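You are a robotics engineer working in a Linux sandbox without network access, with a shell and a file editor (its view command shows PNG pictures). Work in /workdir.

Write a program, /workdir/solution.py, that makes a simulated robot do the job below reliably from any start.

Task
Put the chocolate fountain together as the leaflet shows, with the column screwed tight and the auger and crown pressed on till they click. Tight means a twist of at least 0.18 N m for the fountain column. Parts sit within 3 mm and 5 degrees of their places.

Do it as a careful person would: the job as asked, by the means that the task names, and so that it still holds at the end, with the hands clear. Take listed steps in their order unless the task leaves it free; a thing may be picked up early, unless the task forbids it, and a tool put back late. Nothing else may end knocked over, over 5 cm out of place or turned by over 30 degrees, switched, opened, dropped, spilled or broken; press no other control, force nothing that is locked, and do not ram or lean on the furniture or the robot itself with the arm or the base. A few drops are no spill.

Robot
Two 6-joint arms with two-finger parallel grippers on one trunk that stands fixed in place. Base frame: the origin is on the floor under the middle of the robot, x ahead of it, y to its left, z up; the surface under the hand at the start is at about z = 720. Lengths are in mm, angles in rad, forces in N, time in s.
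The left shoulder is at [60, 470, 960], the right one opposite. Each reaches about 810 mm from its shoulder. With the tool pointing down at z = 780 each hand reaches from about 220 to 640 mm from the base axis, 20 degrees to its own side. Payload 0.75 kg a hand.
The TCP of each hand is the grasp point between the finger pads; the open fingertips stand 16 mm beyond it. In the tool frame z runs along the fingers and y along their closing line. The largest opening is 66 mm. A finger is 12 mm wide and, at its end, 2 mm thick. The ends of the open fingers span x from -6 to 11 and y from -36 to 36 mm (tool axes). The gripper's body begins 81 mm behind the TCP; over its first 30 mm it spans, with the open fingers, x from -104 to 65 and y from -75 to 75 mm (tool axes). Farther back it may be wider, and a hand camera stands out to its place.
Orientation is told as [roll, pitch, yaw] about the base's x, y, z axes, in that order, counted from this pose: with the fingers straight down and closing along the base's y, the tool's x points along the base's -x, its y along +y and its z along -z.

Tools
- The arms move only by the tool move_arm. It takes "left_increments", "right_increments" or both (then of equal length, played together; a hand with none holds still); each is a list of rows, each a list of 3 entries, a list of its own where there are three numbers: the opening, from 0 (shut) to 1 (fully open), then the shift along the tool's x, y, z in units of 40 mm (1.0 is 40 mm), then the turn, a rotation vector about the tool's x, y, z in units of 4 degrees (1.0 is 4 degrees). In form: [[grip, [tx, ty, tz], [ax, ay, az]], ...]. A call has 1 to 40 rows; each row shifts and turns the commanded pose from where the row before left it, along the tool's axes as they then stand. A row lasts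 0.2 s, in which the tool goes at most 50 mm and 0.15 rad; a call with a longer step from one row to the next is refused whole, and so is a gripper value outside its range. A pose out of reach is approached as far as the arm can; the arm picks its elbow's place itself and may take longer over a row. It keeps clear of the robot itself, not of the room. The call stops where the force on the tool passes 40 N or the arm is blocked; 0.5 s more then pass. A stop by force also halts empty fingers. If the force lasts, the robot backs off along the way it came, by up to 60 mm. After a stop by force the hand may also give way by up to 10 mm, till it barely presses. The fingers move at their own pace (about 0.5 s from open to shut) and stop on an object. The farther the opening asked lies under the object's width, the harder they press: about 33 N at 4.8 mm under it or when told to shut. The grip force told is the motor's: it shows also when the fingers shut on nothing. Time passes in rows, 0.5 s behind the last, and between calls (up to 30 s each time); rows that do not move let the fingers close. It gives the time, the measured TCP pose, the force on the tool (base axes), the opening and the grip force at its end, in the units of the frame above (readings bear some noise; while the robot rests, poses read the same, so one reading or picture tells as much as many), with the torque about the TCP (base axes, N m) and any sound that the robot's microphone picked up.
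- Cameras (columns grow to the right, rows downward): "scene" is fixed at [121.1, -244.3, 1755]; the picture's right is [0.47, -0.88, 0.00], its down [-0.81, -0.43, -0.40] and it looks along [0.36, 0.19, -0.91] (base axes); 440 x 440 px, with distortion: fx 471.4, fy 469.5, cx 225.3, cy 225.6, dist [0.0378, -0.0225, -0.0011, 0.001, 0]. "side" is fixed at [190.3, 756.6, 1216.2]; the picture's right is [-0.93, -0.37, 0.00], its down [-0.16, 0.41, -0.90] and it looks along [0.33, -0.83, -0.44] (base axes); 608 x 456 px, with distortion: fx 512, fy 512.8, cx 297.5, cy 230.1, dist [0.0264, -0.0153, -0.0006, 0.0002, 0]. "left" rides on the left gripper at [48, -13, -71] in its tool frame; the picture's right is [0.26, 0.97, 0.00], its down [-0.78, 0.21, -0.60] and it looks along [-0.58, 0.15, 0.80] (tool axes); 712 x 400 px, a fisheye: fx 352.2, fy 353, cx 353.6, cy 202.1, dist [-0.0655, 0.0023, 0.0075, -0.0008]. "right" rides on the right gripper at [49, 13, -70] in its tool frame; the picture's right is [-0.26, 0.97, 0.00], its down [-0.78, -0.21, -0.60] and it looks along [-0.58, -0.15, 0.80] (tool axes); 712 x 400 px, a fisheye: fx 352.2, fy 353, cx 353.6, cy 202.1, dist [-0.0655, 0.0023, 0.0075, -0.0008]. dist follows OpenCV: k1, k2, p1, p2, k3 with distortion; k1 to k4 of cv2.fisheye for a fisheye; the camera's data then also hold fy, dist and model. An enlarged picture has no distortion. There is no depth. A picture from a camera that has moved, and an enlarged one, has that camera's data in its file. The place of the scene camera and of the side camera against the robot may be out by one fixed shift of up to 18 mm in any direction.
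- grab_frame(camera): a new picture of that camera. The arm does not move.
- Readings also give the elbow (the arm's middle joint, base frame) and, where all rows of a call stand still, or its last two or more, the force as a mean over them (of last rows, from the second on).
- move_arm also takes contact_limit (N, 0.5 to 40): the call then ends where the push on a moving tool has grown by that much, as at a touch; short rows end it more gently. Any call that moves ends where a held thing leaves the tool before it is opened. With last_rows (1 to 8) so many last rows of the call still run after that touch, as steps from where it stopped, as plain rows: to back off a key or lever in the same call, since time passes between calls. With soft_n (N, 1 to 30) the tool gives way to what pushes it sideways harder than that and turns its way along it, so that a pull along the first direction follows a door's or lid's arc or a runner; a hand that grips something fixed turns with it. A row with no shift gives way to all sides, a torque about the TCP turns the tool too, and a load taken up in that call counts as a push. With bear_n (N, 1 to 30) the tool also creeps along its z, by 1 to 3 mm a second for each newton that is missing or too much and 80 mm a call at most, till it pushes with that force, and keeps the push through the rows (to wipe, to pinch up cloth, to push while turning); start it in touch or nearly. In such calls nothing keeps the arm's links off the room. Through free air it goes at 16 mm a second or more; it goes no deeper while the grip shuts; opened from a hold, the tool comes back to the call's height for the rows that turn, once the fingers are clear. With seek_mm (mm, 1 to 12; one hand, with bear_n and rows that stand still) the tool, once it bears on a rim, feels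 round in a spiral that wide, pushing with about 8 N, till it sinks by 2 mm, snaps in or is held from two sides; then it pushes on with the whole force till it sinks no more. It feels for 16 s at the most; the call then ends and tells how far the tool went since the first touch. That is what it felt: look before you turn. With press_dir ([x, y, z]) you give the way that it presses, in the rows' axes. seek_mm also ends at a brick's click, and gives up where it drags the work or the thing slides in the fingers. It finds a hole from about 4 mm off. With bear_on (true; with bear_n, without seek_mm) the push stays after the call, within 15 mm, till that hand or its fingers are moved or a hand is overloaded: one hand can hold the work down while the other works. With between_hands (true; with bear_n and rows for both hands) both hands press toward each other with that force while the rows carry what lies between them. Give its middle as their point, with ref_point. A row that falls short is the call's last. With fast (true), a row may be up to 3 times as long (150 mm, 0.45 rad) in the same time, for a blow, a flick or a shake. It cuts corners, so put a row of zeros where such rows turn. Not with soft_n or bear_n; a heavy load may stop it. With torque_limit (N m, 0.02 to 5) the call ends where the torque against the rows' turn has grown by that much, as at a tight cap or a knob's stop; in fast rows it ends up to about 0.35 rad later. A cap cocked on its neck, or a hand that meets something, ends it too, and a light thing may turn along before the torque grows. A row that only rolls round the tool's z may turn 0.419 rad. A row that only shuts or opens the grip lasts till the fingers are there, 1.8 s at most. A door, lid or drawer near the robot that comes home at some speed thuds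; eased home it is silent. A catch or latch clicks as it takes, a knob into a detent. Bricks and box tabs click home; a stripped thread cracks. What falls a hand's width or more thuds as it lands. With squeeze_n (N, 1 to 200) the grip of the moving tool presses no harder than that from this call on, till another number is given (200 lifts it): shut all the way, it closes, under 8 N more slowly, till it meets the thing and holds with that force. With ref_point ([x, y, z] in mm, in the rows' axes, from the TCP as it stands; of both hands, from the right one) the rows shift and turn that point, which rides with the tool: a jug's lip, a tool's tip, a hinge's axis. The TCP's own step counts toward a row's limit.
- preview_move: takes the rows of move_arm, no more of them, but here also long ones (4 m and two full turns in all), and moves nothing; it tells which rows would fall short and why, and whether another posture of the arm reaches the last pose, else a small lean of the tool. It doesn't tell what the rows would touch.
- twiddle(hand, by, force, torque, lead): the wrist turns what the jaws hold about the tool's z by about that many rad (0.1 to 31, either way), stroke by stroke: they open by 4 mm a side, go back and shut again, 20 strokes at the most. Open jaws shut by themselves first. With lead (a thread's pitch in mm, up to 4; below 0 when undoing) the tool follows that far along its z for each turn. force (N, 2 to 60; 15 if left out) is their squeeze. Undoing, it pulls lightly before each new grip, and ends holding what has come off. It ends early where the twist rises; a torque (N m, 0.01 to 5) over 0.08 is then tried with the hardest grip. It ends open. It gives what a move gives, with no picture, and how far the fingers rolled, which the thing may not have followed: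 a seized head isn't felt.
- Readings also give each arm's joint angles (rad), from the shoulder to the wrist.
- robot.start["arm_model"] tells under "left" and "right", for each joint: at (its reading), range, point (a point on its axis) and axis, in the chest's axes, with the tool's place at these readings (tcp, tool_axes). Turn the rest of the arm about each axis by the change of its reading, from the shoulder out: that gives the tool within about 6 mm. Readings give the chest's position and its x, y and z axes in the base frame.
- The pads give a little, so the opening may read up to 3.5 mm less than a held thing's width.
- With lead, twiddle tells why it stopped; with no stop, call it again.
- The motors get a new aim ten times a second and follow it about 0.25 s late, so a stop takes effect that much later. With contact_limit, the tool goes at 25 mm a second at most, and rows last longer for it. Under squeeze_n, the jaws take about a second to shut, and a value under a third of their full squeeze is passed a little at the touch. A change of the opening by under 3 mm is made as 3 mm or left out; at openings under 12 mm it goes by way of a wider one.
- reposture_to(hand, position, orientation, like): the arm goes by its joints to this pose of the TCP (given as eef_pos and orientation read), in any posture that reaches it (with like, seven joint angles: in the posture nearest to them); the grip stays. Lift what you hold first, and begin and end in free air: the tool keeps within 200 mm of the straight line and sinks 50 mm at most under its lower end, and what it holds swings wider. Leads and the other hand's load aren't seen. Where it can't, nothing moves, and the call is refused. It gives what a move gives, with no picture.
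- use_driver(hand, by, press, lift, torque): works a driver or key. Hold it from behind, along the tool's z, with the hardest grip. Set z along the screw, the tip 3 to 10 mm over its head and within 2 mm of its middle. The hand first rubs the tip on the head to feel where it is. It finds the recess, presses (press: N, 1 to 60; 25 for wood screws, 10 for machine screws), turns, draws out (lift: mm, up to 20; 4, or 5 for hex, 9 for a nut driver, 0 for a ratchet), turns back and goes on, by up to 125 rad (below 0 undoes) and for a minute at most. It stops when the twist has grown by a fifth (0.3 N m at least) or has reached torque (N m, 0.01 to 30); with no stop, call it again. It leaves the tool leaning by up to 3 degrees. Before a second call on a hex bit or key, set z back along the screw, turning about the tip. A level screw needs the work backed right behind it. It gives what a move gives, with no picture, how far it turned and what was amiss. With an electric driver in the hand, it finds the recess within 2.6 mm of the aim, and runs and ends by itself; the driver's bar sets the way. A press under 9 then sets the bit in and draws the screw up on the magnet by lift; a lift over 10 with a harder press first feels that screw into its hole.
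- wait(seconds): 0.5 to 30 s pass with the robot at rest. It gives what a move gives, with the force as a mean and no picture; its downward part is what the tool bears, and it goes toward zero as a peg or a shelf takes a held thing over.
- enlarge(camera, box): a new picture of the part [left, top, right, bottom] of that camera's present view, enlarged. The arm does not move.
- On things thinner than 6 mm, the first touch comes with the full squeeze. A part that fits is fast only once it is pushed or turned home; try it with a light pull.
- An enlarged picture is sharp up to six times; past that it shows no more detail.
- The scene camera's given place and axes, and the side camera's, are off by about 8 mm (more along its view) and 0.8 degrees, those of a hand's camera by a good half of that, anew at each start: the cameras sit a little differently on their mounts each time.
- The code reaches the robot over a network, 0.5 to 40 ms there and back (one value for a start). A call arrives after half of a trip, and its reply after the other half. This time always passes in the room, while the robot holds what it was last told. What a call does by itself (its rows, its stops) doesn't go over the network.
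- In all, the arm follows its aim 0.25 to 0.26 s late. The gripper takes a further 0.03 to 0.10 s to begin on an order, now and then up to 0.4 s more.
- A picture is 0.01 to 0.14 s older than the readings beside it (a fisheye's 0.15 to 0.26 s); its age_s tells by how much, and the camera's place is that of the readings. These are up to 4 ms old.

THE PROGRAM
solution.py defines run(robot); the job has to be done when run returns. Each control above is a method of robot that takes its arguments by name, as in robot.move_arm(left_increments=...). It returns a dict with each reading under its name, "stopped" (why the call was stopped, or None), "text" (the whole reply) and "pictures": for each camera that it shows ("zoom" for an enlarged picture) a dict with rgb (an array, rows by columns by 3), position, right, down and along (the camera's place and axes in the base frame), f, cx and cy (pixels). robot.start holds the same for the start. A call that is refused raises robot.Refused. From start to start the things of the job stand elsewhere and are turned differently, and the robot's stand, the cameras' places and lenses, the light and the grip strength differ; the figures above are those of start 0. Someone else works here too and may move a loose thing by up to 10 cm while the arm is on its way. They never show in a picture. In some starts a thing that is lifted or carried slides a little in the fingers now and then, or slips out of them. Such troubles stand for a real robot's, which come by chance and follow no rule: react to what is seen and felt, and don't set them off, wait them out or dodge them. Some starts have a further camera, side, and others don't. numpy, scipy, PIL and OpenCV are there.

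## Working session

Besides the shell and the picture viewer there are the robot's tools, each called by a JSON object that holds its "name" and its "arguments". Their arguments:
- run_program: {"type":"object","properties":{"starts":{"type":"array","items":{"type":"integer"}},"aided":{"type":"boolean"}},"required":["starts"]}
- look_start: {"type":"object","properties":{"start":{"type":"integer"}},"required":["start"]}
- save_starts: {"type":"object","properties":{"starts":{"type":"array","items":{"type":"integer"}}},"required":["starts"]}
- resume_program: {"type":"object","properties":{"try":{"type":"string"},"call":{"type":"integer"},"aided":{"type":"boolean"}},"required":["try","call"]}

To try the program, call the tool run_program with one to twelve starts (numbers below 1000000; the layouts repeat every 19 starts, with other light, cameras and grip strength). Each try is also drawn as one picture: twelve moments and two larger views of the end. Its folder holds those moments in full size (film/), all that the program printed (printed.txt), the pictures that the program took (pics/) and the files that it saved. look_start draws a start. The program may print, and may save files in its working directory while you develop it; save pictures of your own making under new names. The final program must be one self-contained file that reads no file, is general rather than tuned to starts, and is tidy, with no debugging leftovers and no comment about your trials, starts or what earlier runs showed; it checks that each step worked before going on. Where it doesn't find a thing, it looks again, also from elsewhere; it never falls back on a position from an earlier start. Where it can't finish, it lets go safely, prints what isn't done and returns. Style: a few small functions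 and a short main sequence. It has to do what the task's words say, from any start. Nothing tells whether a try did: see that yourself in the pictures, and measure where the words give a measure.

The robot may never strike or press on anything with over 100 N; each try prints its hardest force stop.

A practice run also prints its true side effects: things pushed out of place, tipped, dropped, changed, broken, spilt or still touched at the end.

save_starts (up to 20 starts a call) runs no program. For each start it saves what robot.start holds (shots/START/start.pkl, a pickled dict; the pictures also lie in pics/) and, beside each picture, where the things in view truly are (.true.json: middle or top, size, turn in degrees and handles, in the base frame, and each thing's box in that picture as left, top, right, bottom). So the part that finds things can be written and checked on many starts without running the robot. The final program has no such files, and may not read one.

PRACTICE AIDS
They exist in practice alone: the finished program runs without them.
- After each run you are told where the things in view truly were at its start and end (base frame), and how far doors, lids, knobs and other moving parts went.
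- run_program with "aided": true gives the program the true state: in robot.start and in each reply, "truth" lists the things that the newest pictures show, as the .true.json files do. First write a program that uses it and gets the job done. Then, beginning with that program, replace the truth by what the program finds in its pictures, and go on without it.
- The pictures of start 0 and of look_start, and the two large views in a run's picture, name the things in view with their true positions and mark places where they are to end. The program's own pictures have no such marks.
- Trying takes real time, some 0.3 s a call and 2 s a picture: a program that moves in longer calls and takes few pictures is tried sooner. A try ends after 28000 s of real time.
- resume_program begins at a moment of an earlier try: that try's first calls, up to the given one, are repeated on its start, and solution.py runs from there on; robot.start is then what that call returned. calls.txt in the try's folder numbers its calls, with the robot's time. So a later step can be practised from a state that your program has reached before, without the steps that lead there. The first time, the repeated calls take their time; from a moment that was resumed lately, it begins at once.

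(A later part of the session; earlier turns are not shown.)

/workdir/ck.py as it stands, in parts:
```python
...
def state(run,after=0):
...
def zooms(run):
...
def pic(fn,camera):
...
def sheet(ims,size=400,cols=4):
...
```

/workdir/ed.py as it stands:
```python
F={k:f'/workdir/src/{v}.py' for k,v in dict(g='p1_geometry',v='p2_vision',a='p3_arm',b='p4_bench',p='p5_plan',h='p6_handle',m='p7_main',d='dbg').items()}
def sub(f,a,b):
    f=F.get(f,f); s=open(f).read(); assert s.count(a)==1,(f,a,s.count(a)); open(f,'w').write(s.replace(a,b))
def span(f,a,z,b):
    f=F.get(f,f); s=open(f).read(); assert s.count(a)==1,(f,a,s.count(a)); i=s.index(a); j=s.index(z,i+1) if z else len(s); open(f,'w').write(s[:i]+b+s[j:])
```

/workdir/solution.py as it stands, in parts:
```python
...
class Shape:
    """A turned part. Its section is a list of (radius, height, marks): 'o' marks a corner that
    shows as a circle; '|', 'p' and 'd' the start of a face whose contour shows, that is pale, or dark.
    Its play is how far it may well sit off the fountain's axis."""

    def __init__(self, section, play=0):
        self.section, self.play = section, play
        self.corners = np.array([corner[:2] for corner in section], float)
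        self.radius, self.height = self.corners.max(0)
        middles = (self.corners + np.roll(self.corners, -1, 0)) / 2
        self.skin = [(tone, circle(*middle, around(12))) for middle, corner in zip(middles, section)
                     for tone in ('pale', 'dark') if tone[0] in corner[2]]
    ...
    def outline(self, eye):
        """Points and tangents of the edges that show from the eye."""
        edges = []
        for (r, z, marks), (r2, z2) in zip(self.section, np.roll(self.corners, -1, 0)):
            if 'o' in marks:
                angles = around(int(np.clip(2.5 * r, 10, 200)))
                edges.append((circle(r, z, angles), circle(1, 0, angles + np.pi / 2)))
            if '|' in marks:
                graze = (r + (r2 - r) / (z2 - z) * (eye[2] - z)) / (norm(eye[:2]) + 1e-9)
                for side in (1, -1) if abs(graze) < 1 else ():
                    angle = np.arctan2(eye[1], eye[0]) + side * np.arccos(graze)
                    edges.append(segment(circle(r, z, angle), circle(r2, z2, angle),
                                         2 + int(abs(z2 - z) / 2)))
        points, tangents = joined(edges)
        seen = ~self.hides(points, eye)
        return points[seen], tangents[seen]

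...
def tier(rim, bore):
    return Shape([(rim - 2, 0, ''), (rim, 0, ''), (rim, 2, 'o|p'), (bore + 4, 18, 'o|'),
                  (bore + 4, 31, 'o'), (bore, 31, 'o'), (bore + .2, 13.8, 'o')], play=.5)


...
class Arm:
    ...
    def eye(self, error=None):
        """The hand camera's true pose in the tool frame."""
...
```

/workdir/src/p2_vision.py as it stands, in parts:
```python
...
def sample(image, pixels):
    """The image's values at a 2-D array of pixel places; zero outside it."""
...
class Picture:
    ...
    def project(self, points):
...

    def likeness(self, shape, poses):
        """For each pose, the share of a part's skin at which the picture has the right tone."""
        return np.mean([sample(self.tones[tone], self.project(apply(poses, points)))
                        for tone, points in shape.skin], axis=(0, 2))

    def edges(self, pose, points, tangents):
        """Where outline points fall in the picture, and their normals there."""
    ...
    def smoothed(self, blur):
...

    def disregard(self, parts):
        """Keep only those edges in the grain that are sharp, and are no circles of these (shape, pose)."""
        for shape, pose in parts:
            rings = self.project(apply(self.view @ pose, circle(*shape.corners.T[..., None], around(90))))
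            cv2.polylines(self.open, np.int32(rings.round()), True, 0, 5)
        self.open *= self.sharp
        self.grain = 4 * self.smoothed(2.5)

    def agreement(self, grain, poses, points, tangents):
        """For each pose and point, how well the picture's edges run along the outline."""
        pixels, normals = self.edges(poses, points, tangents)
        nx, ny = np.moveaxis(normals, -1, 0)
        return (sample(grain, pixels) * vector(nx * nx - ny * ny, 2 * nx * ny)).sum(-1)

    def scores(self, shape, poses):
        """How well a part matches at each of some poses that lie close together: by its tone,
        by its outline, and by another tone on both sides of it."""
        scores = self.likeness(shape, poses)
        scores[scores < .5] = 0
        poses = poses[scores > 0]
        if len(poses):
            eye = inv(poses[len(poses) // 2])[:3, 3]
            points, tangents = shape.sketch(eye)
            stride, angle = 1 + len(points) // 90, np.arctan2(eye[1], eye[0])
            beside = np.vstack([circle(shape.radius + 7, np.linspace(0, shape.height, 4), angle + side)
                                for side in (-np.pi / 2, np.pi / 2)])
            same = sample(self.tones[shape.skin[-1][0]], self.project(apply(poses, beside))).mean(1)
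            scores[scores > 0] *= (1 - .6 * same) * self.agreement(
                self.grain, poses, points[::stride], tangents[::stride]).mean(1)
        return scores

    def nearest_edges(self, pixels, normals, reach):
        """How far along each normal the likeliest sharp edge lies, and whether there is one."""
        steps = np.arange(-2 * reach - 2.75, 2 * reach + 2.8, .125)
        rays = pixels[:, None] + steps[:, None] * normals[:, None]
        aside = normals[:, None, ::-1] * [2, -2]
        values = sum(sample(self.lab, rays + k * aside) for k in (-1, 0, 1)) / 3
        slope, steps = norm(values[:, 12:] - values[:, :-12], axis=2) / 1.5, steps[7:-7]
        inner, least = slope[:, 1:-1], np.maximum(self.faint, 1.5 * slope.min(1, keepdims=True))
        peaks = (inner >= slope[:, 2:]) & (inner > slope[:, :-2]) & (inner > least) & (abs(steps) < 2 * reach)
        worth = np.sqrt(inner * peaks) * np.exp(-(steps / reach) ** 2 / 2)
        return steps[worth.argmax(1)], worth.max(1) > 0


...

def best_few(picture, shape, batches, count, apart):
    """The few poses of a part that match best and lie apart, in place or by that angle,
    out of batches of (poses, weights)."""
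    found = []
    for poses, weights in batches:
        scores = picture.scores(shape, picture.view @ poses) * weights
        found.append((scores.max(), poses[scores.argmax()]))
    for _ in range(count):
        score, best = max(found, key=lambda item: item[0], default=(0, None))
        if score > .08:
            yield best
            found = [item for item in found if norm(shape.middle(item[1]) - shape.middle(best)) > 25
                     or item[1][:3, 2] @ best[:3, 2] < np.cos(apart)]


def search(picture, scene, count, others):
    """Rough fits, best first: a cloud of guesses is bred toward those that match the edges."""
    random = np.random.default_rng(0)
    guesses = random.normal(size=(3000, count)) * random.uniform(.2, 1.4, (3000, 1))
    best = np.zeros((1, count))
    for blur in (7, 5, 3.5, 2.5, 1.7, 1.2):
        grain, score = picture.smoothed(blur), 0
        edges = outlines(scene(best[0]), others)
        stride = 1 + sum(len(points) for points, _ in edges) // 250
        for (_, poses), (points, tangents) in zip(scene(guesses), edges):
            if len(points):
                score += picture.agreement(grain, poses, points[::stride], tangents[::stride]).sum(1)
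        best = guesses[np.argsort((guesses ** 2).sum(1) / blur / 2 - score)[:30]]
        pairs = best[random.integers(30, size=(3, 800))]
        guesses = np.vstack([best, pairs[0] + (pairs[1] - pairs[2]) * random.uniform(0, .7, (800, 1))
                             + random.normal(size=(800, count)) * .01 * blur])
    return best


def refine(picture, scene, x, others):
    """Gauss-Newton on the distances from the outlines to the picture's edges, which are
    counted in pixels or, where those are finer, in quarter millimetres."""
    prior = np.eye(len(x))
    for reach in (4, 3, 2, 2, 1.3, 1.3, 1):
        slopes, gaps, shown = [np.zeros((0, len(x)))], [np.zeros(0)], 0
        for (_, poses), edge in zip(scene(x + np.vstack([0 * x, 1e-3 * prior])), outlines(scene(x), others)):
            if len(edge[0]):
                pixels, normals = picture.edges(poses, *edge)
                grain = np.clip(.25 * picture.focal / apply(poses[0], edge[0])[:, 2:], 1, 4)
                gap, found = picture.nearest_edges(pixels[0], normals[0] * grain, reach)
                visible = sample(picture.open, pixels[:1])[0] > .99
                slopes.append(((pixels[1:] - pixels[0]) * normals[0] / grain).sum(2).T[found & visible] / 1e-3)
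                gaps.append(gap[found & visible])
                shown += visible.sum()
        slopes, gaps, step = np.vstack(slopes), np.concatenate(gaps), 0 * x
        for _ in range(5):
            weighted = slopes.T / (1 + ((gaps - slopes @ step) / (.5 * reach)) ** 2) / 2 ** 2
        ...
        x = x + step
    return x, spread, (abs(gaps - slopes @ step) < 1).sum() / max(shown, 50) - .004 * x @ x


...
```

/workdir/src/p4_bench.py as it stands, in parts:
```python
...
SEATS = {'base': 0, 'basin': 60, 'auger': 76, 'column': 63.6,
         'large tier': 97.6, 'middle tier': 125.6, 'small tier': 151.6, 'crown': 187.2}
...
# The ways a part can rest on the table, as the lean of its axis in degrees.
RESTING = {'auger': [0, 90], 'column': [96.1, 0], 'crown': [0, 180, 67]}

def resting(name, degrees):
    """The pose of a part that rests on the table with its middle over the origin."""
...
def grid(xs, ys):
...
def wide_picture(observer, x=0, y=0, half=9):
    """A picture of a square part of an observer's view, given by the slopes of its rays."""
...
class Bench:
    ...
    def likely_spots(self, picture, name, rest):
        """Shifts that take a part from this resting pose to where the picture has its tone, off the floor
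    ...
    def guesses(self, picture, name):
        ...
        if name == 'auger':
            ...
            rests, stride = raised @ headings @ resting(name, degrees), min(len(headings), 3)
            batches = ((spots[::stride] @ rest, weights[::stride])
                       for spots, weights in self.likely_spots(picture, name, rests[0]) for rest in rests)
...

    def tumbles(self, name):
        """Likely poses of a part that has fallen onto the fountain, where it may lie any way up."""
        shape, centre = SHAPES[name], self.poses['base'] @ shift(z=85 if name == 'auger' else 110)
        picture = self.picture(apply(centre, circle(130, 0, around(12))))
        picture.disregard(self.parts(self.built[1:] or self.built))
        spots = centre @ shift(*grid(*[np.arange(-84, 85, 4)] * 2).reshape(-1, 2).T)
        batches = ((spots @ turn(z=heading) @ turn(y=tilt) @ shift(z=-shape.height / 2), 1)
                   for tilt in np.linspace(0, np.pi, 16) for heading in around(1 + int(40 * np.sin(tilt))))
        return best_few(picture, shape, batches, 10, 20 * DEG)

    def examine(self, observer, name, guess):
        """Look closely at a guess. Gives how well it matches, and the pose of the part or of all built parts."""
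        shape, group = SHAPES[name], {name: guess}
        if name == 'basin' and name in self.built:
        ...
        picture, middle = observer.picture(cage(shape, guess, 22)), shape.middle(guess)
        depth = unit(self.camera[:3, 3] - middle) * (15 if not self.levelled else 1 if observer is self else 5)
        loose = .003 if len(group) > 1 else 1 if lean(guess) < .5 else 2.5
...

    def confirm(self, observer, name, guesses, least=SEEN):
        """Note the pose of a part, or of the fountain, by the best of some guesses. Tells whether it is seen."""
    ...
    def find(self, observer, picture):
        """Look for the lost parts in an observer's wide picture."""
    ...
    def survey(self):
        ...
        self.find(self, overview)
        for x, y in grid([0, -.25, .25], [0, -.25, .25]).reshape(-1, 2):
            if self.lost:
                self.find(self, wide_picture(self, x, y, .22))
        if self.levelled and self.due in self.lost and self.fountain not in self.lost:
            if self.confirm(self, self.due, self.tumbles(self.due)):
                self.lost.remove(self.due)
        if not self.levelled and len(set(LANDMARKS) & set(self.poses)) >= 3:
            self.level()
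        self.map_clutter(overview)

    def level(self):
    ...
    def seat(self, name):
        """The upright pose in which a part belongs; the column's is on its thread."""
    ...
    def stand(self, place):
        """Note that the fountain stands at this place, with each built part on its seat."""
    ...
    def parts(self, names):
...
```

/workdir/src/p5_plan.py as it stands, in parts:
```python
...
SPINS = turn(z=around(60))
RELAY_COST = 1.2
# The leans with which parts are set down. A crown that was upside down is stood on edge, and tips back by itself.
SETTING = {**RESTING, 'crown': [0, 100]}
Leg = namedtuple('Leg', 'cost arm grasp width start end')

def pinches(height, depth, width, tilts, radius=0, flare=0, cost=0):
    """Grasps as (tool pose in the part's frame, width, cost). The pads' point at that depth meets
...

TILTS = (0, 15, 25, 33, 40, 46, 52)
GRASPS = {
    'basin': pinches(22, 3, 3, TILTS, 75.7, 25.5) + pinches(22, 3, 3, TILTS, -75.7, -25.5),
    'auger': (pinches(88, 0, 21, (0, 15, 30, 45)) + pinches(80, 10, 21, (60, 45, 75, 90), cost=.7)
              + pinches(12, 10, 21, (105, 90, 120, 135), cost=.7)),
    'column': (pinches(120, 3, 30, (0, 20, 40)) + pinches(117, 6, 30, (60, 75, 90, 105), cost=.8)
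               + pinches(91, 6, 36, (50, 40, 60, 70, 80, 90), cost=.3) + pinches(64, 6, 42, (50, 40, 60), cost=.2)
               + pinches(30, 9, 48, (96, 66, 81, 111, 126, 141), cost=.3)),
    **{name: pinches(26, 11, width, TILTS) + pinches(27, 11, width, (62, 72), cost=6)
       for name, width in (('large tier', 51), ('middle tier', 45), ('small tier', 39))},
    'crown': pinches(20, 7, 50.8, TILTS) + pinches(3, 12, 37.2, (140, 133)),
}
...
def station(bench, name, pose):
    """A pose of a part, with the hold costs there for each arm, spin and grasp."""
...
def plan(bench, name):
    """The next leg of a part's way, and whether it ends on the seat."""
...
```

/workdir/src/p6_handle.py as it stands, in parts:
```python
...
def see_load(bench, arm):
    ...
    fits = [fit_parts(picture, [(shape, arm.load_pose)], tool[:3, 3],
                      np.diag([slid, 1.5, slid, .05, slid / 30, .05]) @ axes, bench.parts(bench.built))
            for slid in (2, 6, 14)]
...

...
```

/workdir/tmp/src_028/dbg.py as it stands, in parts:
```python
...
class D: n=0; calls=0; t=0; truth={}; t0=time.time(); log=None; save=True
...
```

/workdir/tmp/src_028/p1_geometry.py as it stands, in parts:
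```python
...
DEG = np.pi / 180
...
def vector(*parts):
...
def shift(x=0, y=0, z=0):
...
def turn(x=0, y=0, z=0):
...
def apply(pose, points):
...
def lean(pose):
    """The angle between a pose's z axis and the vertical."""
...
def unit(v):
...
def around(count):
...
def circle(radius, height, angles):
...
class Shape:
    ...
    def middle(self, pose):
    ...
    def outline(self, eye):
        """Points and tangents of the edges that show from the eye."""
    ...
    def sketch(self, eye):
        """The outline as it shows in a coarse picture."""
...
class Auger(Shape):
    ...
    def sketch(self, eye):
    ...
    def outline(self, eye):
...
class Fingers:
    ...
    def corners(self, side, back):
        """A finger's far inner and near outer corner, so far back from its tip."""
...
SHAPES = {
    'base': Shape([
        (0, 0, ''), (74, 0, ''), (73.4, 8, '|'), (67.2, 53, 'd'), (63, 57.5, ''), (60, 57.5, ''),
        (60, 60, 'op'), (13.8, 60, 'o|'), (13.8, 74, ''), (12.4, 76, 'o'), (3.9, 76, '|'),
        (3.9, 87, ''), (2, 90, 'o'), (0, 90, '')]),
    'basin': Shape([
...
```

```bash
cd /workdir && sed -i "s/^    S\[n\]\[k\]=.*/    if n=='column' and c<60: print(fn,c,round(d['r'][1],2),[k for k,_ in d['others']],d['parts'][0][1][:3,3].round())/" tmp/x.py && python3 tmp/x.py
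```

```text
runs/024_start40/f112.pkl 0 0.0 ['large tier', 'basin', 'base', 'auger'] [351.  44. 784.]
runs/024_start40/f137.pkl 39 0.7 ['middle tier', 'auger', 'large tier', 'base', 'basin'] [352.  44. 784.]
runs/024_start40/f145.pkl 31 0.4 ['middle tier', 'auger', 'large tier', 'base', 'basin'] [352.  44. 784.]
runs/024_start40/f161.pkl 0 0.0 ['small tier', 'middle tier', 'base', 'basin', 'large tier', 'auger'] [351.  44. 784.]
runs/024_start40/f176.pkl 50 0.86 ['crown', 'small tier', 'middle tier', 'base', 'basin', 'large tier', 'auger'] [352.  44. 783.]
runs/024_start41/f151.pkl 55 0.79 ['large tier', 'base', 'basin', 'auger'] [472. 189. 784.]
runs/024_start41/f185.pkl 38 0.5 ['middle tier', 'auger', 'basin', 'large tier', 'base'] [472. 188. 784.]
runs/024_start41/f209.pkl 27 0.26 ['small tier', 'auger', 'basin', 'large tier', 'middle tier', 'base'] [472. 188. 784.]
runs/024_start41/f224.pkl 22 0.24 ['crown', 'auger', 'basin', 'large tier', 'small tier', 'middle tier', 'base'] [472. 187. 784.]
runs/024_start42/f141.pkl 39 0.64 ['large tier', 'basin', 'auger', 'base'] [ 696. -130.  783.]
runs/024_start42/f184.pkl 26 0.46 ['middle tier', 'basin', 'auger', 'large tier', 'base'] [ 696. -130.  784.]
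runs/024_start42/f239.pkl 55 0.84 ['small tier', 'large tier', 'basin', 'auger', 'middle tier', 'base'] [ 697. -131.  784.]
runs/024_start43/f172.pkl 13 0.0 ['large tier', 'base', 'auger', 'basin'] [546. -80. 784.]
runs/024_start43/f209.pkl 13 0.0 ['middle tier', 'large tier', 'base', 'auger', 'basin'] [546. -80. 784.]
runs/024_start43/f217.pkl 33 0.36 ['middle tier', 'large tier', 'base', 'auger', 'basin'] [546. -81. 783.]
runs/024_start43/f244.pkl 2 0.0 ['small tier', 'middle tier', 'base', 'auger', 'large tier', 'basin'] [546. -80. 784.]
runs/024_start43/f259.pkl 53 0.72 ['crown', 'middle tier', 'base', 'small tier', 'auger', 'large tier', 'basin'] [546. -81. 784.]
runs/024_start45/f127.pkl 53 0.62 ['large tier', 'base', 'auger', 'basin'] [554. -28. 783.]
runs/024_start45/f135.pkl 47 0.82 ['large tier', 'base', 'auger', 'basin'] [555. -29. 783.]
runs/024_start45/f176.pkl 16 0.28 ['small tier', 'auger', 'large tier', 'basin', 'base', 'middle tier'] [554. -29. 784.]
runs/024_start45/f191.pkl 33 0.5 ['crown', 'auger', 'large tier', 'small tier', 'basin', 'base', 'middle tier'] [555. -29. 784.]
runs/024_start46/f110.pkl 30 0.36 ['large tier', 'base', 'basin', 'auger'] [ 387. -171.  784.]
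runs/024_start46/f135.pkl 0 0.0 ['middle tier', 'basin', 'auger', 'large tier', 'base'] [ 388. -171.  784.]
runs/024_start46/f143.pkl 45 0.68 ['middle tier', 'basin', 'auger', 'large tier', 'base'] [ 387. -171.  784.]
runs/024_start46/f159.pkl 47 0.66 ['small tier', 'middle tier', 'large tier', 'basin', 'base', 'auger'] [ 386. -171.  784.]
runs/024_start47/f131.pkl 39 0.44 ['large tier', 'auger', 'base', 'basin'] [611.  40. 784.]
runs/024_start47/f165.pkl 44 0.8 ['middle tier', 'large tier', 'auger', 'basin', 'base'] [610.  40. 784.]
runs/024_start47/f173.pkl 26 0.4 ['middle tier', 'large tier', 'auger', 'basin', 'base'] [610.  39. 784.]
runs/024_start47/f189.pkl 37 0.68 ['small tier', 'base', 'auger', 'middle tier', 'large tier', 'basin'] [611.  39. 784.]
runs/024_start47/f224.pkl 13 0.16 ['crown', 'basin', 'auger', 'middle tier', 'small tier', 'large tier', 'base'] [611.  40. 784.]
runs/024_start49/f125.pkl 35 0.42 ['large tier', 'auger', 'basin', 'base'] [426. -77. 784.]
runs/024_start49/f150.pkl 0 0.0 ['middle tier', 'auger', 'basin', 'large tier', 'base'] [426. -77. 784.]
runs/024_start49/f158.pkl 37 0.36 ['middle tier', 'auger', 'basin', 'large tier', 'base'] [426. -77. 784.]
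runs/024_start49/f174.pkl 28 0.44 ['small tier', 'auger', 'basin', 'large tier', 'middle tier', 'base'] [425. -78. 784.]
runs/024_start49/f190.pkl 9 0.02 ['crown', 'auger', 'basin', 'large tier', 'middle tier', 'base', 'small tier'] [426. -77. 784.]
```

```bash
cd /workdir && python3 - <<'E'
from ed import *
sub('v','max(shown, 50)','max(shown, 30)')
E
cat > t_tumb.py <<'E'
exec(open('/workdir/ck.py').read())
import time
from multiprocessing import Pool
CASES=[(85,271,'auger',[626,33,794],90),(88,408,'column',[514,-214,850],0),(88,792,'large tier',[481,-128,830],119),(89,701,'middle tier',[495,-53,833],62),(89,903,'small tier',[519,-50,830],69),(90,339,'column',[448,61,850],0),(91,205,'column',[512,-39,839],64),(93,668,'large tier',[505,-14,830],119),(94,612,'large tier',[502,-174,830],119),(87,918,'small tier',[472,-11,831],70),(90,727,'large tier',[0,0,0],0),(92,796,'small tier',[0,0,0],0)]
BASE={85:[611,51],88:[529,-177],89:[490,-107],90:[475,87],91:[548,33],93:[551,-61],94:[531,-234],87:[444,-68],92:[526,-154]}
def setup(s,c,n):
    run=f'029_start{s}'; b,k=state(run,c-2 if s!=91 else 150); Z=zooms(run); k=min(j for j in Z if j>c); b.picture=lambda pts:pic(Z[k],b.camera); b.lost=[n]; return b
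def one(case):
    s,c,n,mid,ln=case; b=setup(s,c,n); out=f'{s} {n} {ln}:'; globals()['log']=lambda *a:0
    for g in b.tumbles(n):
        m,r=b.examine(b,n,g); T=r[n]; e=SHAPES[n].middle(T)-b.poses['base'][:3,3]-(np.array(mid)-[*BASE[s],720])
        out+=f' {m:.2f}'+(f'*{e.round()}{lean(T)/DEG:.0f}' if norm(e[:2])<12 and abs(lean(T)/DEG-ln)<12 else '')
    return out
if __name__=='__main__':
    for o in Pool(4).map(one,CASES): print(o)
E
nproc; time python3 t_tumb.py
```

```text
2
85 auger 90: 0.51 0.48 0.65 0.41 0.44 0.47 0.46 0.28 0.16 0.53
88 column 0: 0.77*[  4.  -1. -20.]1 0.54 0.54 0.45 0.38 0.41 0.38 0.43 0.44 0.35
88 large tier 119: 0.33 0.64*[ 2. -3. -3.]119 0.50 0.42 0.52 0.39 0.28 0.36 0.25 0.28
89 middle tier 62: 0.44 0.81*[ 1. -1. -2.]62 0.46 0.45 0.42 0.43 0.54 0.53 0.43 0.43
89 small tier 69: 0.44 0.69*[-1. -0.  2.]67 0.56 0.37 0.43 0.18 0.25 0.36 0.33 0.42
90 column 0: 0.78*[  5.  -1. -20.]1 0.57 0.51 0.46 0.55 0.45 0.41 0.43 0.34 0.29
91 column 64: 0.46 0.36 0.34 0.48 0.47 0.33 0.27 0.32 0.30 0.29
93 large tier 119: 0.95*[ 0.  1. -2.]119 0.52 0.33 0.30 0.26 0.32 0.26 0.31 0.80*[0. 0. 0.]119 0.23
94 large tier 119: 0.96*[ 0.  0. -2.]119 0.44 0.26 0.31 0.29 0.26 0.24 0.20 0.37*[  5. -10.   1.]130 0.27
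87 small tier 70: 0.59 0.38 0.68*[-1.  0.  0.]67 0.49 0.34 0.40 0.47 0.27 0.45 0.33
90 large tier 0: 0.44 0.41 0.39 0.43 0.28 0.40 0.36 0.40 0.36 0.40
92 small tier 0: 0.44 0.00 0.46 0.39 0.48 0.42 0.49 0.33 0.41 0.00
real	0m41.974s
user	1m17.355s
sys	0m3.002s
```

```bash
cd /workdir && ./lg 029_start88 "TUMBLES large" 12 | cut -c1-90; python3 - <<'E'
from ed import *
span('v','''    def disregard(''','''    def agreement(''','')
sub('v','''    def likeness(''','''    def disregard(self, parts):
        """Leave out the circles of these (shape, pose)."""
        for shape, pose in parts:
            rings = self.project(apply(self.view @ pose, circle(*shape.corners.T[..., None], around(90))))
            cv2.polylines(self.open, np.int32(rings.round()), True, 0, 5)

    def likeness(''')
sub('v','''    def scores(self, shape, poses):
        """How well a part matches at each of some poses that lie close together: by its tone,
        by its outline, and by another tone on both sides of it."""''','''    def scores(self, shape, poses, detailed):
        """How well a part matches at each of some poses that lie close together: by its tone,
        by its outline, in detail or not, and by another tone on both sides of it."""''')
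sub('v','points, tangents = shape.sketch(eye)','points, tangents = shape.outline(eye) if detailed else shape.sketch(eye)')
span('v','def best_few(','def search(','''def best_few(picture, shape, batches, detailed=False):
    """The few poses of a part that match best and lie apart, out of batches of (poses, weights)."""
    found, (count, apart) = [], (10, 20 * DEG) if detailed else (3, 127 * DEG)
    for poses, weights in batches:
        scores = picture.scores(shape, picture.view @ poses, detailed) * weights
        found.append((scores.max(), poses[scores.argmax()]))
    for _ in range(count):
        score, best = max(found, key=lambda item: item[0], default=(0, None))
        if score > .08:
            yield best
            found = [item for item in found if norm(shape.middle(item[1]) - shape.middle(best)) > 25
                     or item[1][:3, 2] @ best[:3, 2] < np.cos(apart)]


''')
span('b','    def tumbles(','    def examine(','''    def tumbles(self, name):
        """Likely poses of a part that has fallen into the basin, any way up, by the sharp edges seen there."""
        picture = self.picture(apply(self.seat('column'), circle(135, 45, around(12))))
        picture.disregard(self.parts(self.built[1:]))
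        picture.open *= picture.sharp
        picture.grain = picture.smoothed(2.5)
        places = self.poses['base'][:2, 3] + grid(*[np.arange(-84, 85, 4)] * 2).reshape(-1, 2)
        spots = shift(*places.T, SEATS['column'])
        batches = ((spots @ turn(z=heading) @ resting(name, degrees), 4) for degrees in range(0, 181, 10)
                   for heading in around(1 + int(47 * np.sin(degrees * DEG))))
        return best_few(picture, SHAPES[name], batches, detailed=True)

''')
sub('b','''        depth = unit(''','''        if observer is self and name not in self.built:
            picture.disregard(self.parts(self.built[1:]))
        depth = unit(''')
E
time python3 t_tumb.py
```

```text
[792 954s] TUMBLES large tier
[794 954s] fit 303 large m=0.32 z=1.7 [-5.3 -2.5 -2. 1.8 2.3 3.1]
[795 954s] fit 304 large m=0.30 z=1.8 [-2.5 -2.7 -1.5 -5. -3.5 2.4]
[796 954s] fit 305 large m=0.41 z=0.5 [-0.4 -0.7 -1. -0.6 -1.4 -1.4]
[797 954s] fit 306 large m=0.33 z=2.7 [0.1 -5. 0.8 6.2 8.3 -0.2]
[798 954s] fit 307 large m=0.35 z=1.8 [4.9 5.3 1. 0.2 -0.3 -0.5]
[799 954s] fit 308 large m=0.36 z=2.6 [0.3 2.9 -0.9 -1. -8.3 -9.]
[800 954s] fit 309 large m=0.22 z=3.8 [-7.2 -2.1 -2.3 -7.4 -10.8 7.1]
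[801 954s] fit 310 large m=0.23 z=1.6 [-1. -3.5 -1. -5.5 0.4 -1.2]
[802 954s] fit 311 large m=0.19 z=2.7 [-0.9 3.2 -1. 2. 10.7 -3.6]
[803 954s] fit 312 large m=0.19 z=0.6 [-1.6 -0.4 -0.5 -1.1 -1. 1.2]
[803 954s] survey lost ['large tier']
85 auger 90: 0.48 0.42 0.41 0.53 0.43 0.73 0.65 0.39 0.00 0.23
88 column 0: 0.58*[ 4. -1.  1.]8 0.52 0.47 0.54*[-10.   5.   2.]9 0.45 0.43 0.41 0.33 0.49*[-10.   6.   1.]9 0.31
88 large tier 119: 0.41 0.32 0.24 0.49*[  1.  -3. -10.]127 0.42 0.00 0.43 0.40 0.58 0.30
89 middle tier 62: 0.43 0.39 0.82*[-1. -0.  3.]62 0.52 0.00 0.32 0.46 0.32 0.49 0.00
89 small tier 69: 0.76*[ 2. -0. -6.]69 0.57 0.60 0.33 0.38 0.16 0.29 0.59 0.29 0.20
90 column 0: 0.56 0.89*[-1. -0. -1.]0 0.42 0.41 0.51 0.38 0.49 0.44 0.34 0.27
91 column 64: 0.48 0.32 0.45 0.52 0.37 0.39 0.31 0.65 0.33 0.43
93 large tier 119: 0.97*[ 0.  0. -1.]119 0.66 0.34 0.32 0.21 0.30 0.57 0.34 0.48 0.31
94 large tier 119: 0.97*[ 0.  0. -1.]119 0.59 0.29 0.32*[-8.  7.  7.]108 0.39 0.34 0.25 0.28 0.25 0.24
87 small tier 70: 0.53 0.52 0.52 0.02 0.41 0.42 0.58 0.67*[ 2.  1. -7.]67 0.00 0.32
90 large tier 0: 0.38 0.31 0.34 0.36 0.36 0.28 0.31 0.35 0.29 0.36
92 small tier 0: 0.42 0.55 0.48 0.47 0.00 0.34 0.00 0.00 0.00 0.43
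real	0m53.246s
user	1m39.517s
sys	0m3.865s
```

```bash
cd /workdir && for s in 85 87 88 89 90 92 93 94; do awk -v s=$s '/TUMBLES/{f=1; printf "%s %s: ",s,$4; next} f&&/fit/{printf "%s ",substr($6,3)} f&&/survey/{f=0; print ""}' runs/029_start$s/log.txt; done; ./lg 029_start85 "TUMBLES" 16 | cut -c1-70 | tail -14
```

```text
85 auger: 0.25 0.23 0.63 0.22 0.22 0.23 0.25 0.12 0.16 0.26 
87 small: 0.41 0.30 0.90 
88 column: 0.66 0.45 0.36 0.35 0.28 0.29 0.28 0.31 0.34 0.28 
88 large: 0.32 0.30 0.41 0.33 0.35 0.36 0.22 0.23 0.19 0.19 
89 middle: 0.26 0.89 
89 small: 0.24 0.89 
90 column: 0.69 0.44 0.39 0.38 0.31 0.44 0.30 0.26 0.31 0.22 
90 large: 0.33 0.39 0.30 0.26 0.19 0.34 0.26 0.30 0.30 0.26 
92 small: 0.28 0.21 0.28 0.39 0.25 0.30 0.25 0.22 0.25 0.25 
93 large: 0.97 
94 large: 0.93 
[274 316s] fit 180 auger m=0.23 z=0.4 [-0.8 1. -0.3 0.4 0.7 0.6]
[275 316s] fit 181 auger m=0.63 z=3.4 [-5.9 -7.4 -1.6 4.1 9.3 0.4]
[276 316s] fit 182 auger m=0.22 z=1.4 [-1.2 0.4 0.7 -1.1 1.6 0.5]
[277 316s] fit 183 auger m=0.22 z=1.8 [-2. -6.3 -0.2 -0.4 -0.9 0.2]
[278 316s] fit 184 auger m=0.23 z=0.3 [0.2 0.7 0.3 0.2 -0. 0.1]
[279 316s] fit 185 auger m=0.25 z=2.1 [-0.5 5.4 0.4 0.3 -2.5 -0.7]
[280 316s] fit 186 auger m=0.12 z=2.9 [-10.6 -0.3 -1.9 0.3 -4.2 0.1]
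[281 316s] fit 187 auger m=0.16 z=0.7 [-0. -0.8 0.3 -0.8 -0.4 -0.7]
[282 316s] fit 188 auger m=0.26 z=2.7 [1.6 -7.4 0.4 7.6 3.3 2.7]
[282 316s] survey lost []
[282 316s] FROM auger [583. -0. 803.] 166 ([626,33,794],90,136)
[282 316s] PLAN auger right 5.35 False tilt 120 w 21
[285 343s] fit 189 auger m=0.44 z=4.2 [10.3 1.8 13.4 -3.6 7.6 -2.8]
[285 343s] MISHAP reach_for the auger is not where it was
```

```bash
cd /workdir && python3 - <<'E'
from ed import *
sub('b','''        if observer is self and name not in self.built:
            picture.disregard(self.parts(self.built[1:]))
''','')
E
cat > tmp/x.py <<'E'
__name__='x'
exec(open('/workdir/t_tumb.py').read())
__name__='__main__'
log=lambda *a:0
ims=[]
for s,c,n,mid,ln in CASES[:10]:
    if s==91: continue
    b=setup(s,c,n); shape=SHAPES[n]; p=b.picture(0); p.disregard(b.parts(b.built[1:])); p.open*=p.sharp
    g=norm(p.smoothed(.5),axis=2); ims.append(np.uint8(np.dstack([g,g,g])*255))
    places = b.poses['base'][:2, 3] + grid(*[np.arange(-84, 85, 4)] * 2).reshape(-1, 2); spots = shift(*places.T, SEATS['column'])
    G=[p.smoothed(k) for k in (2.5,4,6)]; F=[]
    T0=np.array(mid)-[*BASE[s],720]+b.poses['base'][:3,3]
    for d in range(0,181,10):
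        for h in around(1+int(47*np.sin(d*DEG))):
            W=spots@turn(z=h)@resting(n,d); P=p.view@W; L=p.likeness(shape,P); W,P,L=W[L>.5],P[L>.5],L[L>.5]
            if not len(L): continue
            pts,tg=shape.outline(inv(P[len(P)//2])[:3,3]); k=1+len(pts)//90
            px,nr=p.edges(P,pts[::k],tg[::k]); v=vector(nr[...,0]**2-nr[...,1]**2,2*nr[...,0]*nr[...,1]); row=[]
            for gr,bl in zip(G,(2.5,4,6)):
                a=(sample(gr,px)*v).sum(-1)
                for sc in (a.mean(1)*L,np.sqrt(np.clip(a*bl-.05,0,.4)).mean(1)*L): row.append((sc.max(),W[sc.argmax()]))
            F.append(row)
    out=[]
    for j in range(6):
        found=[r[j] for r in F]; rank=None
        for r in range(20):
            sc,best=max(found,key=lambda i:i[0])
            if norm((shape.middle(best)-T0)[:2])<9 and abs(lean(best)/DEG-ln)<13: rank=(r,round(float(sc),2)); break
            found=[i for i in found if norm(shape.middle(i[1])-shape.middle(best))>25 or i[1][:3,2]@best[:3,2]<np.cos(20*DEG)]
        out.append(rank)
    print(s,n,*out,flush=True)
sheet(ims,300,5)
E
python3 tmp/x.py
```

```text
85 auger (2, 0.09) (2, 0.3) (2, 0.06) (2, 0.35) (2, 0.04) (2, 0.34)
88 column (1, 0.14) (0, 0.45) (0, 0.13) (0, 0.55) (0, 0.12) (0, 0.6)
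88 large tier (1, 0.08) (1, 0.24) (1, 0.06) (1, 0.31) (1, 0.05) (1, 0.35)
89 middle tier (0, 0.09) (0, 0.25) (0, 0.07) (0, 0.31) (0, 0.05) (0, 0.34)
89 small tier (0, 0.08) (0, 0.27) (0, 0.06) (0, 0.31) (0, 0.04) (0, 0.35)
90 column (1, 0.14) (0, 0.45) (0, 0.13) (0, 0.52) (0, 0.11) (0, 0.56)
93 large tier (0, 0.19) (0, 0.5) (0, 0.14) (0, 0.54) (0, 0.1) (0, 0.56)
94 large tier (0, 0.2) (0, 0.48) (0, 0.14) (0, 0.5) (0, 0.09) (0, 0.51)
87 small tier (6, 0.06) (1, 0.23) (2, 0.05) (1, 0.27) (3, 0.03) (1, 0.29)
```

View /workdir/tmp/a.png

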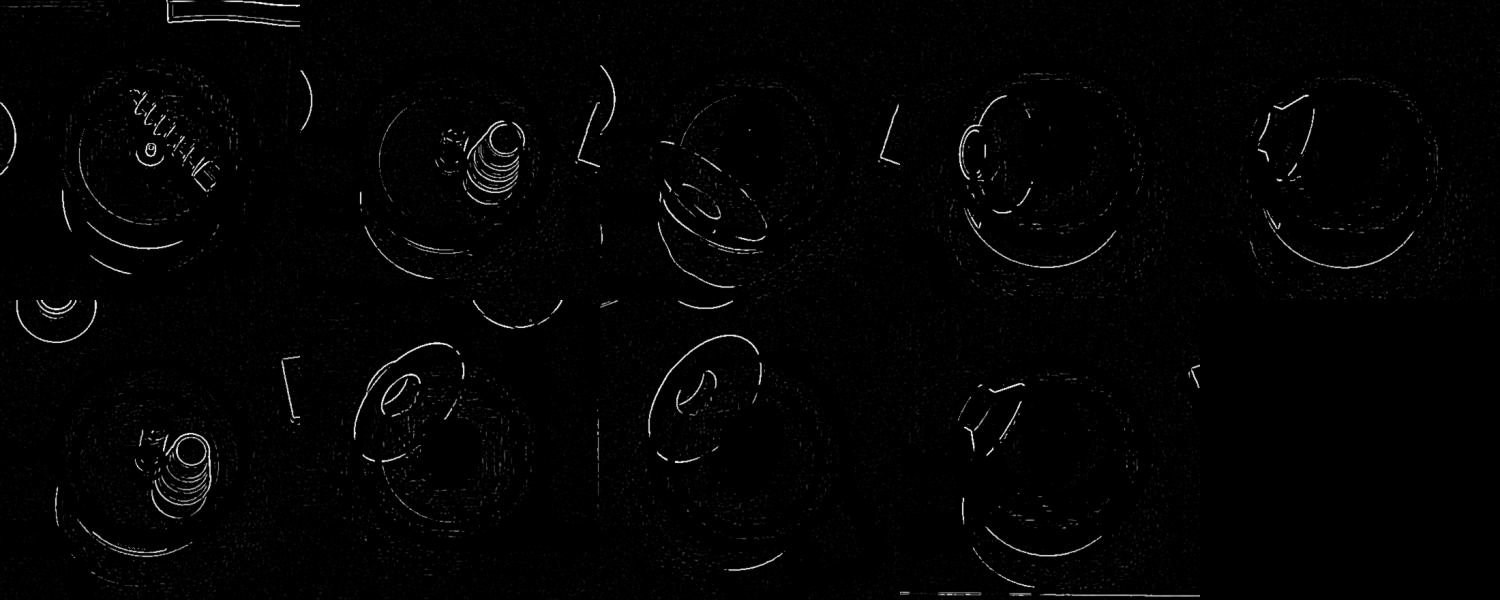

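```bash
cd /workdir && python3 - <<'E'
from ed import *
sub('v','''    def scores(self, shape, poses, detailed):
        """How well a part matches at each of some poses that lie close together: by its tone,
        by its outline, in detail or not, and by another tone on both sides of it."""''','''    def scores(self, shape, poses):
        """How well a part matches at each of some poses that lie close together: by its tone,
        by its outline, and by another tone on both sides of it."""''')
sub('v','points, tangents = shape.outline(eye) if detailed else shape.sketch(eye)','points, tangents = shape.sketch(eye)')
span('v','''    def disregard(''','''    def likeness(''','')
sub('v','''    def nearest_edges(''','''    def strays(self, parts):
        """The smoothed grain of those edges that are sharp, and are no circles of these (shape, pose)."""
        for shape, pose in parts:
            rings = self.project(apply(self.view @ pose, circle(*shape.corners.T[..., None], around(90))))
            cv2.polylines(self.open, np.int32(rings.round()), True, 0, 5)
        self.open *= self.sharp
        return self.smoothed(4)

    def traces(self, strays, shape, poses):
        """Like scores, where the tone tells little: how much of the outline lies near stray edges."""
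        points, tangents = shape.outline(inv(poses[len(poses) // 2])[:3, 3])
        stride = 1 + len(points) // 90
        agreement = self.agreement(strays, poses, points[::stride], tangents[::stride])
        return self.likeness(shape, poses) * np.sqrt(np.clip(4 * agreement - .05, 0, .4)).mean(1)

    def nearest_edges(''')
span('v','def best_few(','def search(','''def best_few(shape, batches, count, apart):
    """Out of batches of (poses, scores), the few best poses that lie apart, in place or by that angle."""
    found = [(scores.max(), poses[scores.argmax()]) for poses, scores in batches]
    for _ in range(count):
        score, best = max(found, key=lambda item: item[0], default=(0, None))
        if score > .08:
            yield best
            found = [item for item in found if norm(shape.middle(item[1]) - shape.middle(best)) > 25
                     or item[1][:3, 2] @ best[:3, 2] < np.cos(apart)]


''')
span('b','''            batches = ((spots[::stride] @ rest''','    def examine(','''            batches = ((poses, picture.scores(shape, picture.view @ poses) * weights[::stride])
                       for spots, weights in self.likely_spots(picture, name, rests[0])
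                       for poses in spots[::stride] @ rests[:, None])
            yield from best_few(shape, batches, 3, 127 * DEG)

    def tumbles(self, name):
        """Likely poses of a part that has fallen into the basin."""
        shape, picture = SHAPES[name], self.picture(apply(self.seat('column'), circle(135, 45, around(12))))
        strays = picture.strays(self.parts(self.built))
        places = self.poses['base'][:2, 3] + grid(*[np.arange(-84, 85, 4)] * 2).reshape(-1, 2)
        spots = shift(*places.T, SEATS['column'])
        lying = (spots @ turn(z=heading) @ resting(name, degrees)
                 for degrees in ((70, 80, 90, 100, 110) if name == 'auger' else range(0, 181, 10))
                 for heading in around(1 + int(47 * np.sin(degrees * DEG))))
        batches = ((poses, picture.traces(strays, shape, picture.view @ poses)) for poses in lying)
        return best_few(shape, batches, 12, 20 * DEG)

''')
span('b','''        for x, y in grid([0, -.25, .25]''','''        if not self.levelled and len(set''','''        if self.levelled and self.due in self.lost and self.fountain not in self.lost:
            if self.confirm(self, self.due, self.tumbles(self.due)):
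                self.lost.remove(self.due)
        for x, y in grid([0, -.25, .25], [0, -.25, .25]).reshape(-1, 2):
            if self.lost:
                self.find(self, wide_picture(self, x, y, .22))
''')
sub('b',"RESTING = {'auger': [0, 90], 'column': [96.1, 0], 'crown': [0, 180, 67]}","""RESTING = {'auger': [0, 90], 'column': [96.1, 0], 'large tier': [0, 180], 'middle tier': [0, 180],
           'small tier': [0, 180, 123], 'crown': [0, 180, 67]}""")
span('p',"# The leans with which parts are set down.","Leg = namedtuple","""# The leans with which parts are set down. What lay upside down is stood on edge, and tips back by itself.
SETTING = {**RESTING, 'large tier': [0, 45], 'middle tier': [0, 50], 'small tier': [0, 60], 'crown': [0, 100]}
""")
span('p',"    **{name: pinches(26","    'crown': pinches","""    'large tier': tier_pinches(61, 51, 33),
    'middle tier': tier_pinches(49, 45, 35),
    'small tier': tier_pinches(38, 39, 38),
""")
sub('p','''TILTS = (0, 15, 25, 33, 40, 46, 52)
GRASPS''','''def tier_pinches(rim, collar, slope):
    """Grasps of a tier by its collar or, where it has tumbled, by its rim."""
    by_rim = [pinches(5, 8, 3, TILTS[::2], side * (rim - 7), side * (90 + slope), cost=4) for side in (1, -1)]
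    return pinches(26, 11, collar, TILTS) + pinches(27, 11, collar, (62, 72), cost=6) + by_rim[0] + by_rim[1]


GRASPS''')
sub('p',"RELAY_COST = 1.2\n","RELAY_COST = 1.2\nTILTS = (0, 15, 25, 33, 40, 46, 52)\n")
sub('h',"np.diag([slid, 1.5, slid, .05, slid / 30, .05])","np.diag([slid, 1.5, slid, max(.05, slid / 100), slid / 30, .05])")
E
time python3 t_tumb.py; cat > t_tp.py <<'E'
__name__='x'
exec(open('/workdir/t_tumb.py').read())
log=lambda *a:0
def show(b,n,tag):
    t=time.time(); leg,last=plan(b,n); k=[i for i,g in enumerate(GRASPS[n]) if g[0] is leg.grasp][0]
    here=station(b,n,b.poses[n])[1]
    print(tag,n,'cost %.1f'%leg.cost,leg.arm.name,last,'k',k,'w',leg.width,'end lean',round(lean(leg.end)/DEG),'here',here.min().round(1),np.isfinite(here.min(1)).sum(1),'%.0fs'%(time.time()-t),flush=True)
if sys.argv[0].endswith('t_tp.py'):
  for s,c,n,mid,ln in CASES[:10]+[(90,727,'large tier',[484,387,735],180),(90,727,'middle tier',[484,387,735],180),(90,727,'small tier',[484,387,735],180),(90,727,'small tier',[484,387,745],123)]:
    b=setup(s,c,n); o=np.array(mid)-[*BASE[s],720]; az=np.arctan2(o[1],o[0])+(np.pi/2 if n=='auger' else 0)
    b.poses[n]=shift(*(o+b.poses['base'][:3,3]))@turn(z=az)@turn(y=ln*DEG)@shift(z=-SHAPES[n].height/2)
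    if s==90 and c==727 and n!='large tier': b.poses['large tier']=b.seat('large tier')
    show(b,n,f'{s} {ln}')
E
python3 t_tp.py
```

```text
85 auger 90: 0.67*[-3. -2.  2.]97 0.57*[5. 2. 5.]101 0.61 0.60 0.64*[-8. -2. 18.]101 0.55*[1. 5. 7.]83 0.49 0.48 0.50 0.53 0.45 0.40
88 column 0: 0.55*[-1.  2.  2.]1 0.55 0.55 0.42 0.41 0.40 0.44 0.39 0.43 0.41 0.33 0.37
88 large tier 119: 0.84*[ 2. -3. -8.]119 0.37 0.68*[-1. -3. 11.]119 0.49 0.51 0.37 0.26 0.34 0.36 0.31 0.00*[-4.  6. -9.]128 0.23
89 middle tier 62: 0.84*[-1. -0.  2.]62 0.50 0.32 0.50 0.42 0.43 0.59 0.38 0.39 0.77*[ 0. -1. -1.]62 0.49 0.38
89 small tier 69: 0.79*[ 2. -1. -6.]69 0.67 0.37 0.24 0.48 0.41 0.32 0.64*[ 2. -1. -5.]66 0.34 0.34 0.11 0.37
90 column 0: 0.54 0.88*[-1. -0. -0.]0 0.44 0.54 0.45 0.48 0.40 0.37 0.39 0.31 0.37 0.34
91 column 64: 0.34 0.39 0.34 0.43 0.32 0.44 0.35 0.41 0.37 0.33 0.36 0.45
93 large tier 119: 0.95*[ 0.  1. -2.]119 0.57 0.29 0.26 0.82*[ 0.  0. -0.]119 0.83*[  0.   2. -12.]119 0.28 0.37 0.26 0.61*[-0. -1. 10.]118 0.31 0.88*[0. 0. 3.]118
94 large tier 119: 0.96*[ 0.  0. -2.]119 0.51 0.21 0.76*[-0. -1.  2.]119 0.31 0.19 0.25 0.38*[  7.  -6. -17.]130 0.51 0.24 0.39 0.21
87 small tier 70: 0.58 0.15 0.65*[ 2.  1. -6.]67 0.30 0.30 0.41 0.59*[ 2.  1. -7.]66 0.33 0.43 0.35 0.54 0.52
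90 large tier 0: 0.57 0.49 0.39 0.51 0.43 0.47 0.35 0.39 0.32 0.29 0.31 0.76
92 small tier 0: 0.40 0.00 0.37 0.35 0.00 0.31 0.45 0.00 0.33 0.38 0.34 0.00
85 90 auger cost inf right True k 0 w 21 end lean 0 here inf [0 0] 0s
88 0 column cost 0.6 right True k 29 w 42 end lean 0 here 0.1 [31  0] 1s
88 119 large tier cost 3.3 right True k 12 w 51 end lean 0 here 2.0 [22  1] 0s
89 62 middle tier cost 2.5 left False k 6 w 45 end lean 0 here 0.5 [ 3 12] 4s
89 69 small tier cost inf right True k 0 w 39 end lean 0 here inf [0 0] 0s
90 0 column cost 0.6 left True k 29 w 42 end lean 0 here 0.2 [28 29] 1s
91 64 column cost 1.0 right True k 21 w 36 end lean 0 here 0.2 [25 17] 1s
93 119 large tier cost 6.3 right False k 27 w 3 end lean 45 here 2.0 [13  0] 13s
94 119 large tier cost 6.2 right False k 27 w 3 end lean 45 here 2.0 [12  0] 11s
87 70 small tier cost 1.9 left True k 3 w 39 end lean 0 here 0.6 [ 0 17] 0s
90 180 large tier cost 6.4 left False k 27 w 3 end lean 45 here 2.3 [0 4] 9s
90 180 middle tier cost 6.3 left False k 27 w 3 end lean 50 here 2.1 [0 6] 10s
90 180 small tier cost 6.2 left False k 27 w 3 end lean 60 here 2.1 [0 8] 10s
90 123 small tier cost 6.1 left False k 27 w 3 end lean 60 here 2.0 [ 0 16] 10s
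real	1m17.056s
user	2m25.418s
sys	0m7.083s
```

```bash
cd /workdir && python3 - <<'E'
from ed import *
sub('p',"""              + pinches(12, 10, 21, (105, 90, 120, 135), cost=.7)),""","""              + pinches(12, 10, 21, (105, 90, 120, 135), cost=.7)
              + pinches(30, 11, 21, (50, 65), cost=4) + pinches(84, 11, 21, (130, 115), cost=4)),""")
E
cat > tmp/x.py <<'E'
exec(open('/workdir/t_tp.py').read())
b=setup(90,727,'large tier'); n='large tier'
g=list(b.tumbles(n))[-1]; m,r=b.examine(b,n,g); print(m,SHAPES[n].middle(r[n])-b.poses['base'][:3,3],lean(r[n])/DEG); sheet([D.last],440,1)
s,c,n,mid,ln=CASES[0]
for dx in (0,-60,-120):
  for rot in (0,1,2,3,4,5):
    b=setup(s,c,n); b.stand(b.poses['base'][:3,3]+[dx,dx,0]); o=np.array(mid)-[*BASE[s],720]; az=np.arctan2(o[1],o[0])+np.pi/2
    b.poses[n]=b.poses['base']@turn(z=rot)@shift(*o)@turn(z=az)@turn(y=ln*DEG)@shift(z=-SHAPES[n].height/2); print(dx,rot,station(b,n,b.poses[n])[1].min().round(1),end='; ')
E
python3 tmp/x.py
```

```text
0.7605516753016889 [-8.9   3.66 90.49] 174.0560421801072
0 0 inf; 0 1 inf; 0 2 inf; 0 3 inf; 0 4 inf; 0 5 inf; -60 0 inf; -60 1 inf; -60 2 inf; -60 3 inf; -60 4 2.4; -60 5 inf; -120 0 inf; -120 1 inf; -120 2 2.2; -120 3 1.8; -120 4 1.7; -120 5 1.8; 
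```

View /workdir/tmp/a.png

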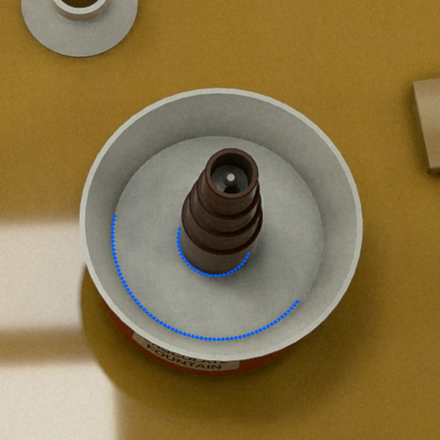

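```bash
cd /workdir && python3 - <<'E'
from ed import *
sub('g',"""'o' marks a corner that
    shows as a circle; '|', 'p' and 'd' the start of a face whose contour shows, that is pale, or dark.
    Its play is how far it may well sit off the fountain's axis.""","""'o' marks a corner that
    shows as a circle, 'u' one that does from underneath; '|', 'p' and 'd' the start of a face whose contour
    shows, that is pale, or dark. Its play is how far it may well sit off the fountain's axis.""")
sub('g',"if 'o' in marks:","if 'o' in marks or 'u' in marks and eye[2] < z:")
sub('g',"(rim, 0, ''), (rim, 2","(rim, 0, 'u'), (rim, 2")
sub('b',"""        places = self.poses['base'][:2, 3] + grid(*[np.arange(-84, 85, 4)] * 2).reshape(-1, 2)
        spots = shift(*places.T, SEATS['column'])
""","""        offsets = grid(*[np.arange(-84, 85, 4)] * 2).reshape(-1, 2)
        spots = shift(*(self.poses['base'][:2, 3] + offsets[norm(offsets, axis=1) > 18]).T, SEATS['column'])
""")
E
python3 t_tumb.py | cut -c1-150; ./mkd dbg dbg2 dbg5; python3 -m py_compile solution.py
```

```text
85 auger 90: 0.67*[-3. -2.  2.]97 0.60*[1. 4. 6.]100 0.57*[-0.  3. 10.]86 0.61 0.60 0.49 0.64*[-8. -2. 18.]101 0.48 0.46 0.53 0.53 0.75*[ 2. -1. -5.]8
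88 column 0: 0.55*[-1.  2.  2.]1 0.61 0.55 0.42 0.47 0.40 0.40 0.45 0.44 0.41 0.35 0.33
88 large tier 119: 0.49 0.71*[ 1. -3. -1.]119 0.27 0.40 0.60*[-1. -3.  7.]119 0.26 0.40 0.24 0.37 0.22 0.00 0.00
89 middle tier 62: 0.84*[-1. -0.  2.]62 0.41 0.30 0.53 0.39 0.26 0.38 0.40 0.41 0.37 0.77*[ 0. -1. -1.]62 0.28
89 small tier 69: 0.63*[ 1. -1. -3.]67 0.57 0.23 0.41 0.64*[ 2. -1. -5.]66 0.36 0.41 0.30 0.39 0.31 0.37 0.34
90 column 0: 0.54 0.88*[-1. -0. -0.]0 0.43 0.54 0.45 0.48 0.40 0.37 0.39 0.31 0.35 0.36
91 column 64: 0.39 0.34 0.43 0.32 0.34 0.44 0.41 0.49 0.37 0.33 0.34 0.45
93 large tier 119: 0.83*[ 0.  1. -1.]119 0.57 0.26 0.59 0.25 0.30 0.32 0.25*[-6.  0. 10.]112 0.55*[  0.   2. -11.]121 0.68*[0. 0. 0.]119 0.20 0.49
94 large tier 119: 0.86*[ 0. -0. -1.]119 0.51 0.17 0.61 0.24 0.67*[-0. -1.  2.]119 0.30 0.24*[-9. -4.  3.]118 0.23 0.26 0.23 0.51
87 small tier 70: 0.44 0.65*[ 2.  1. -6.]67 0.15 0.35 0.44 0.42 0.35 0.42 0.33 0.32 0.42 0.29
90 large tier 0: 0.40 0.38 0.28 0.32 0.36 0.27 0.32 0.19 0.26 0.29 0.29 0.31
92 small tier 0: 0.40 0.00 0.00 0.46 0.29 0.35 0.00 0.00 0.33 0.00 0.00 0.35
```

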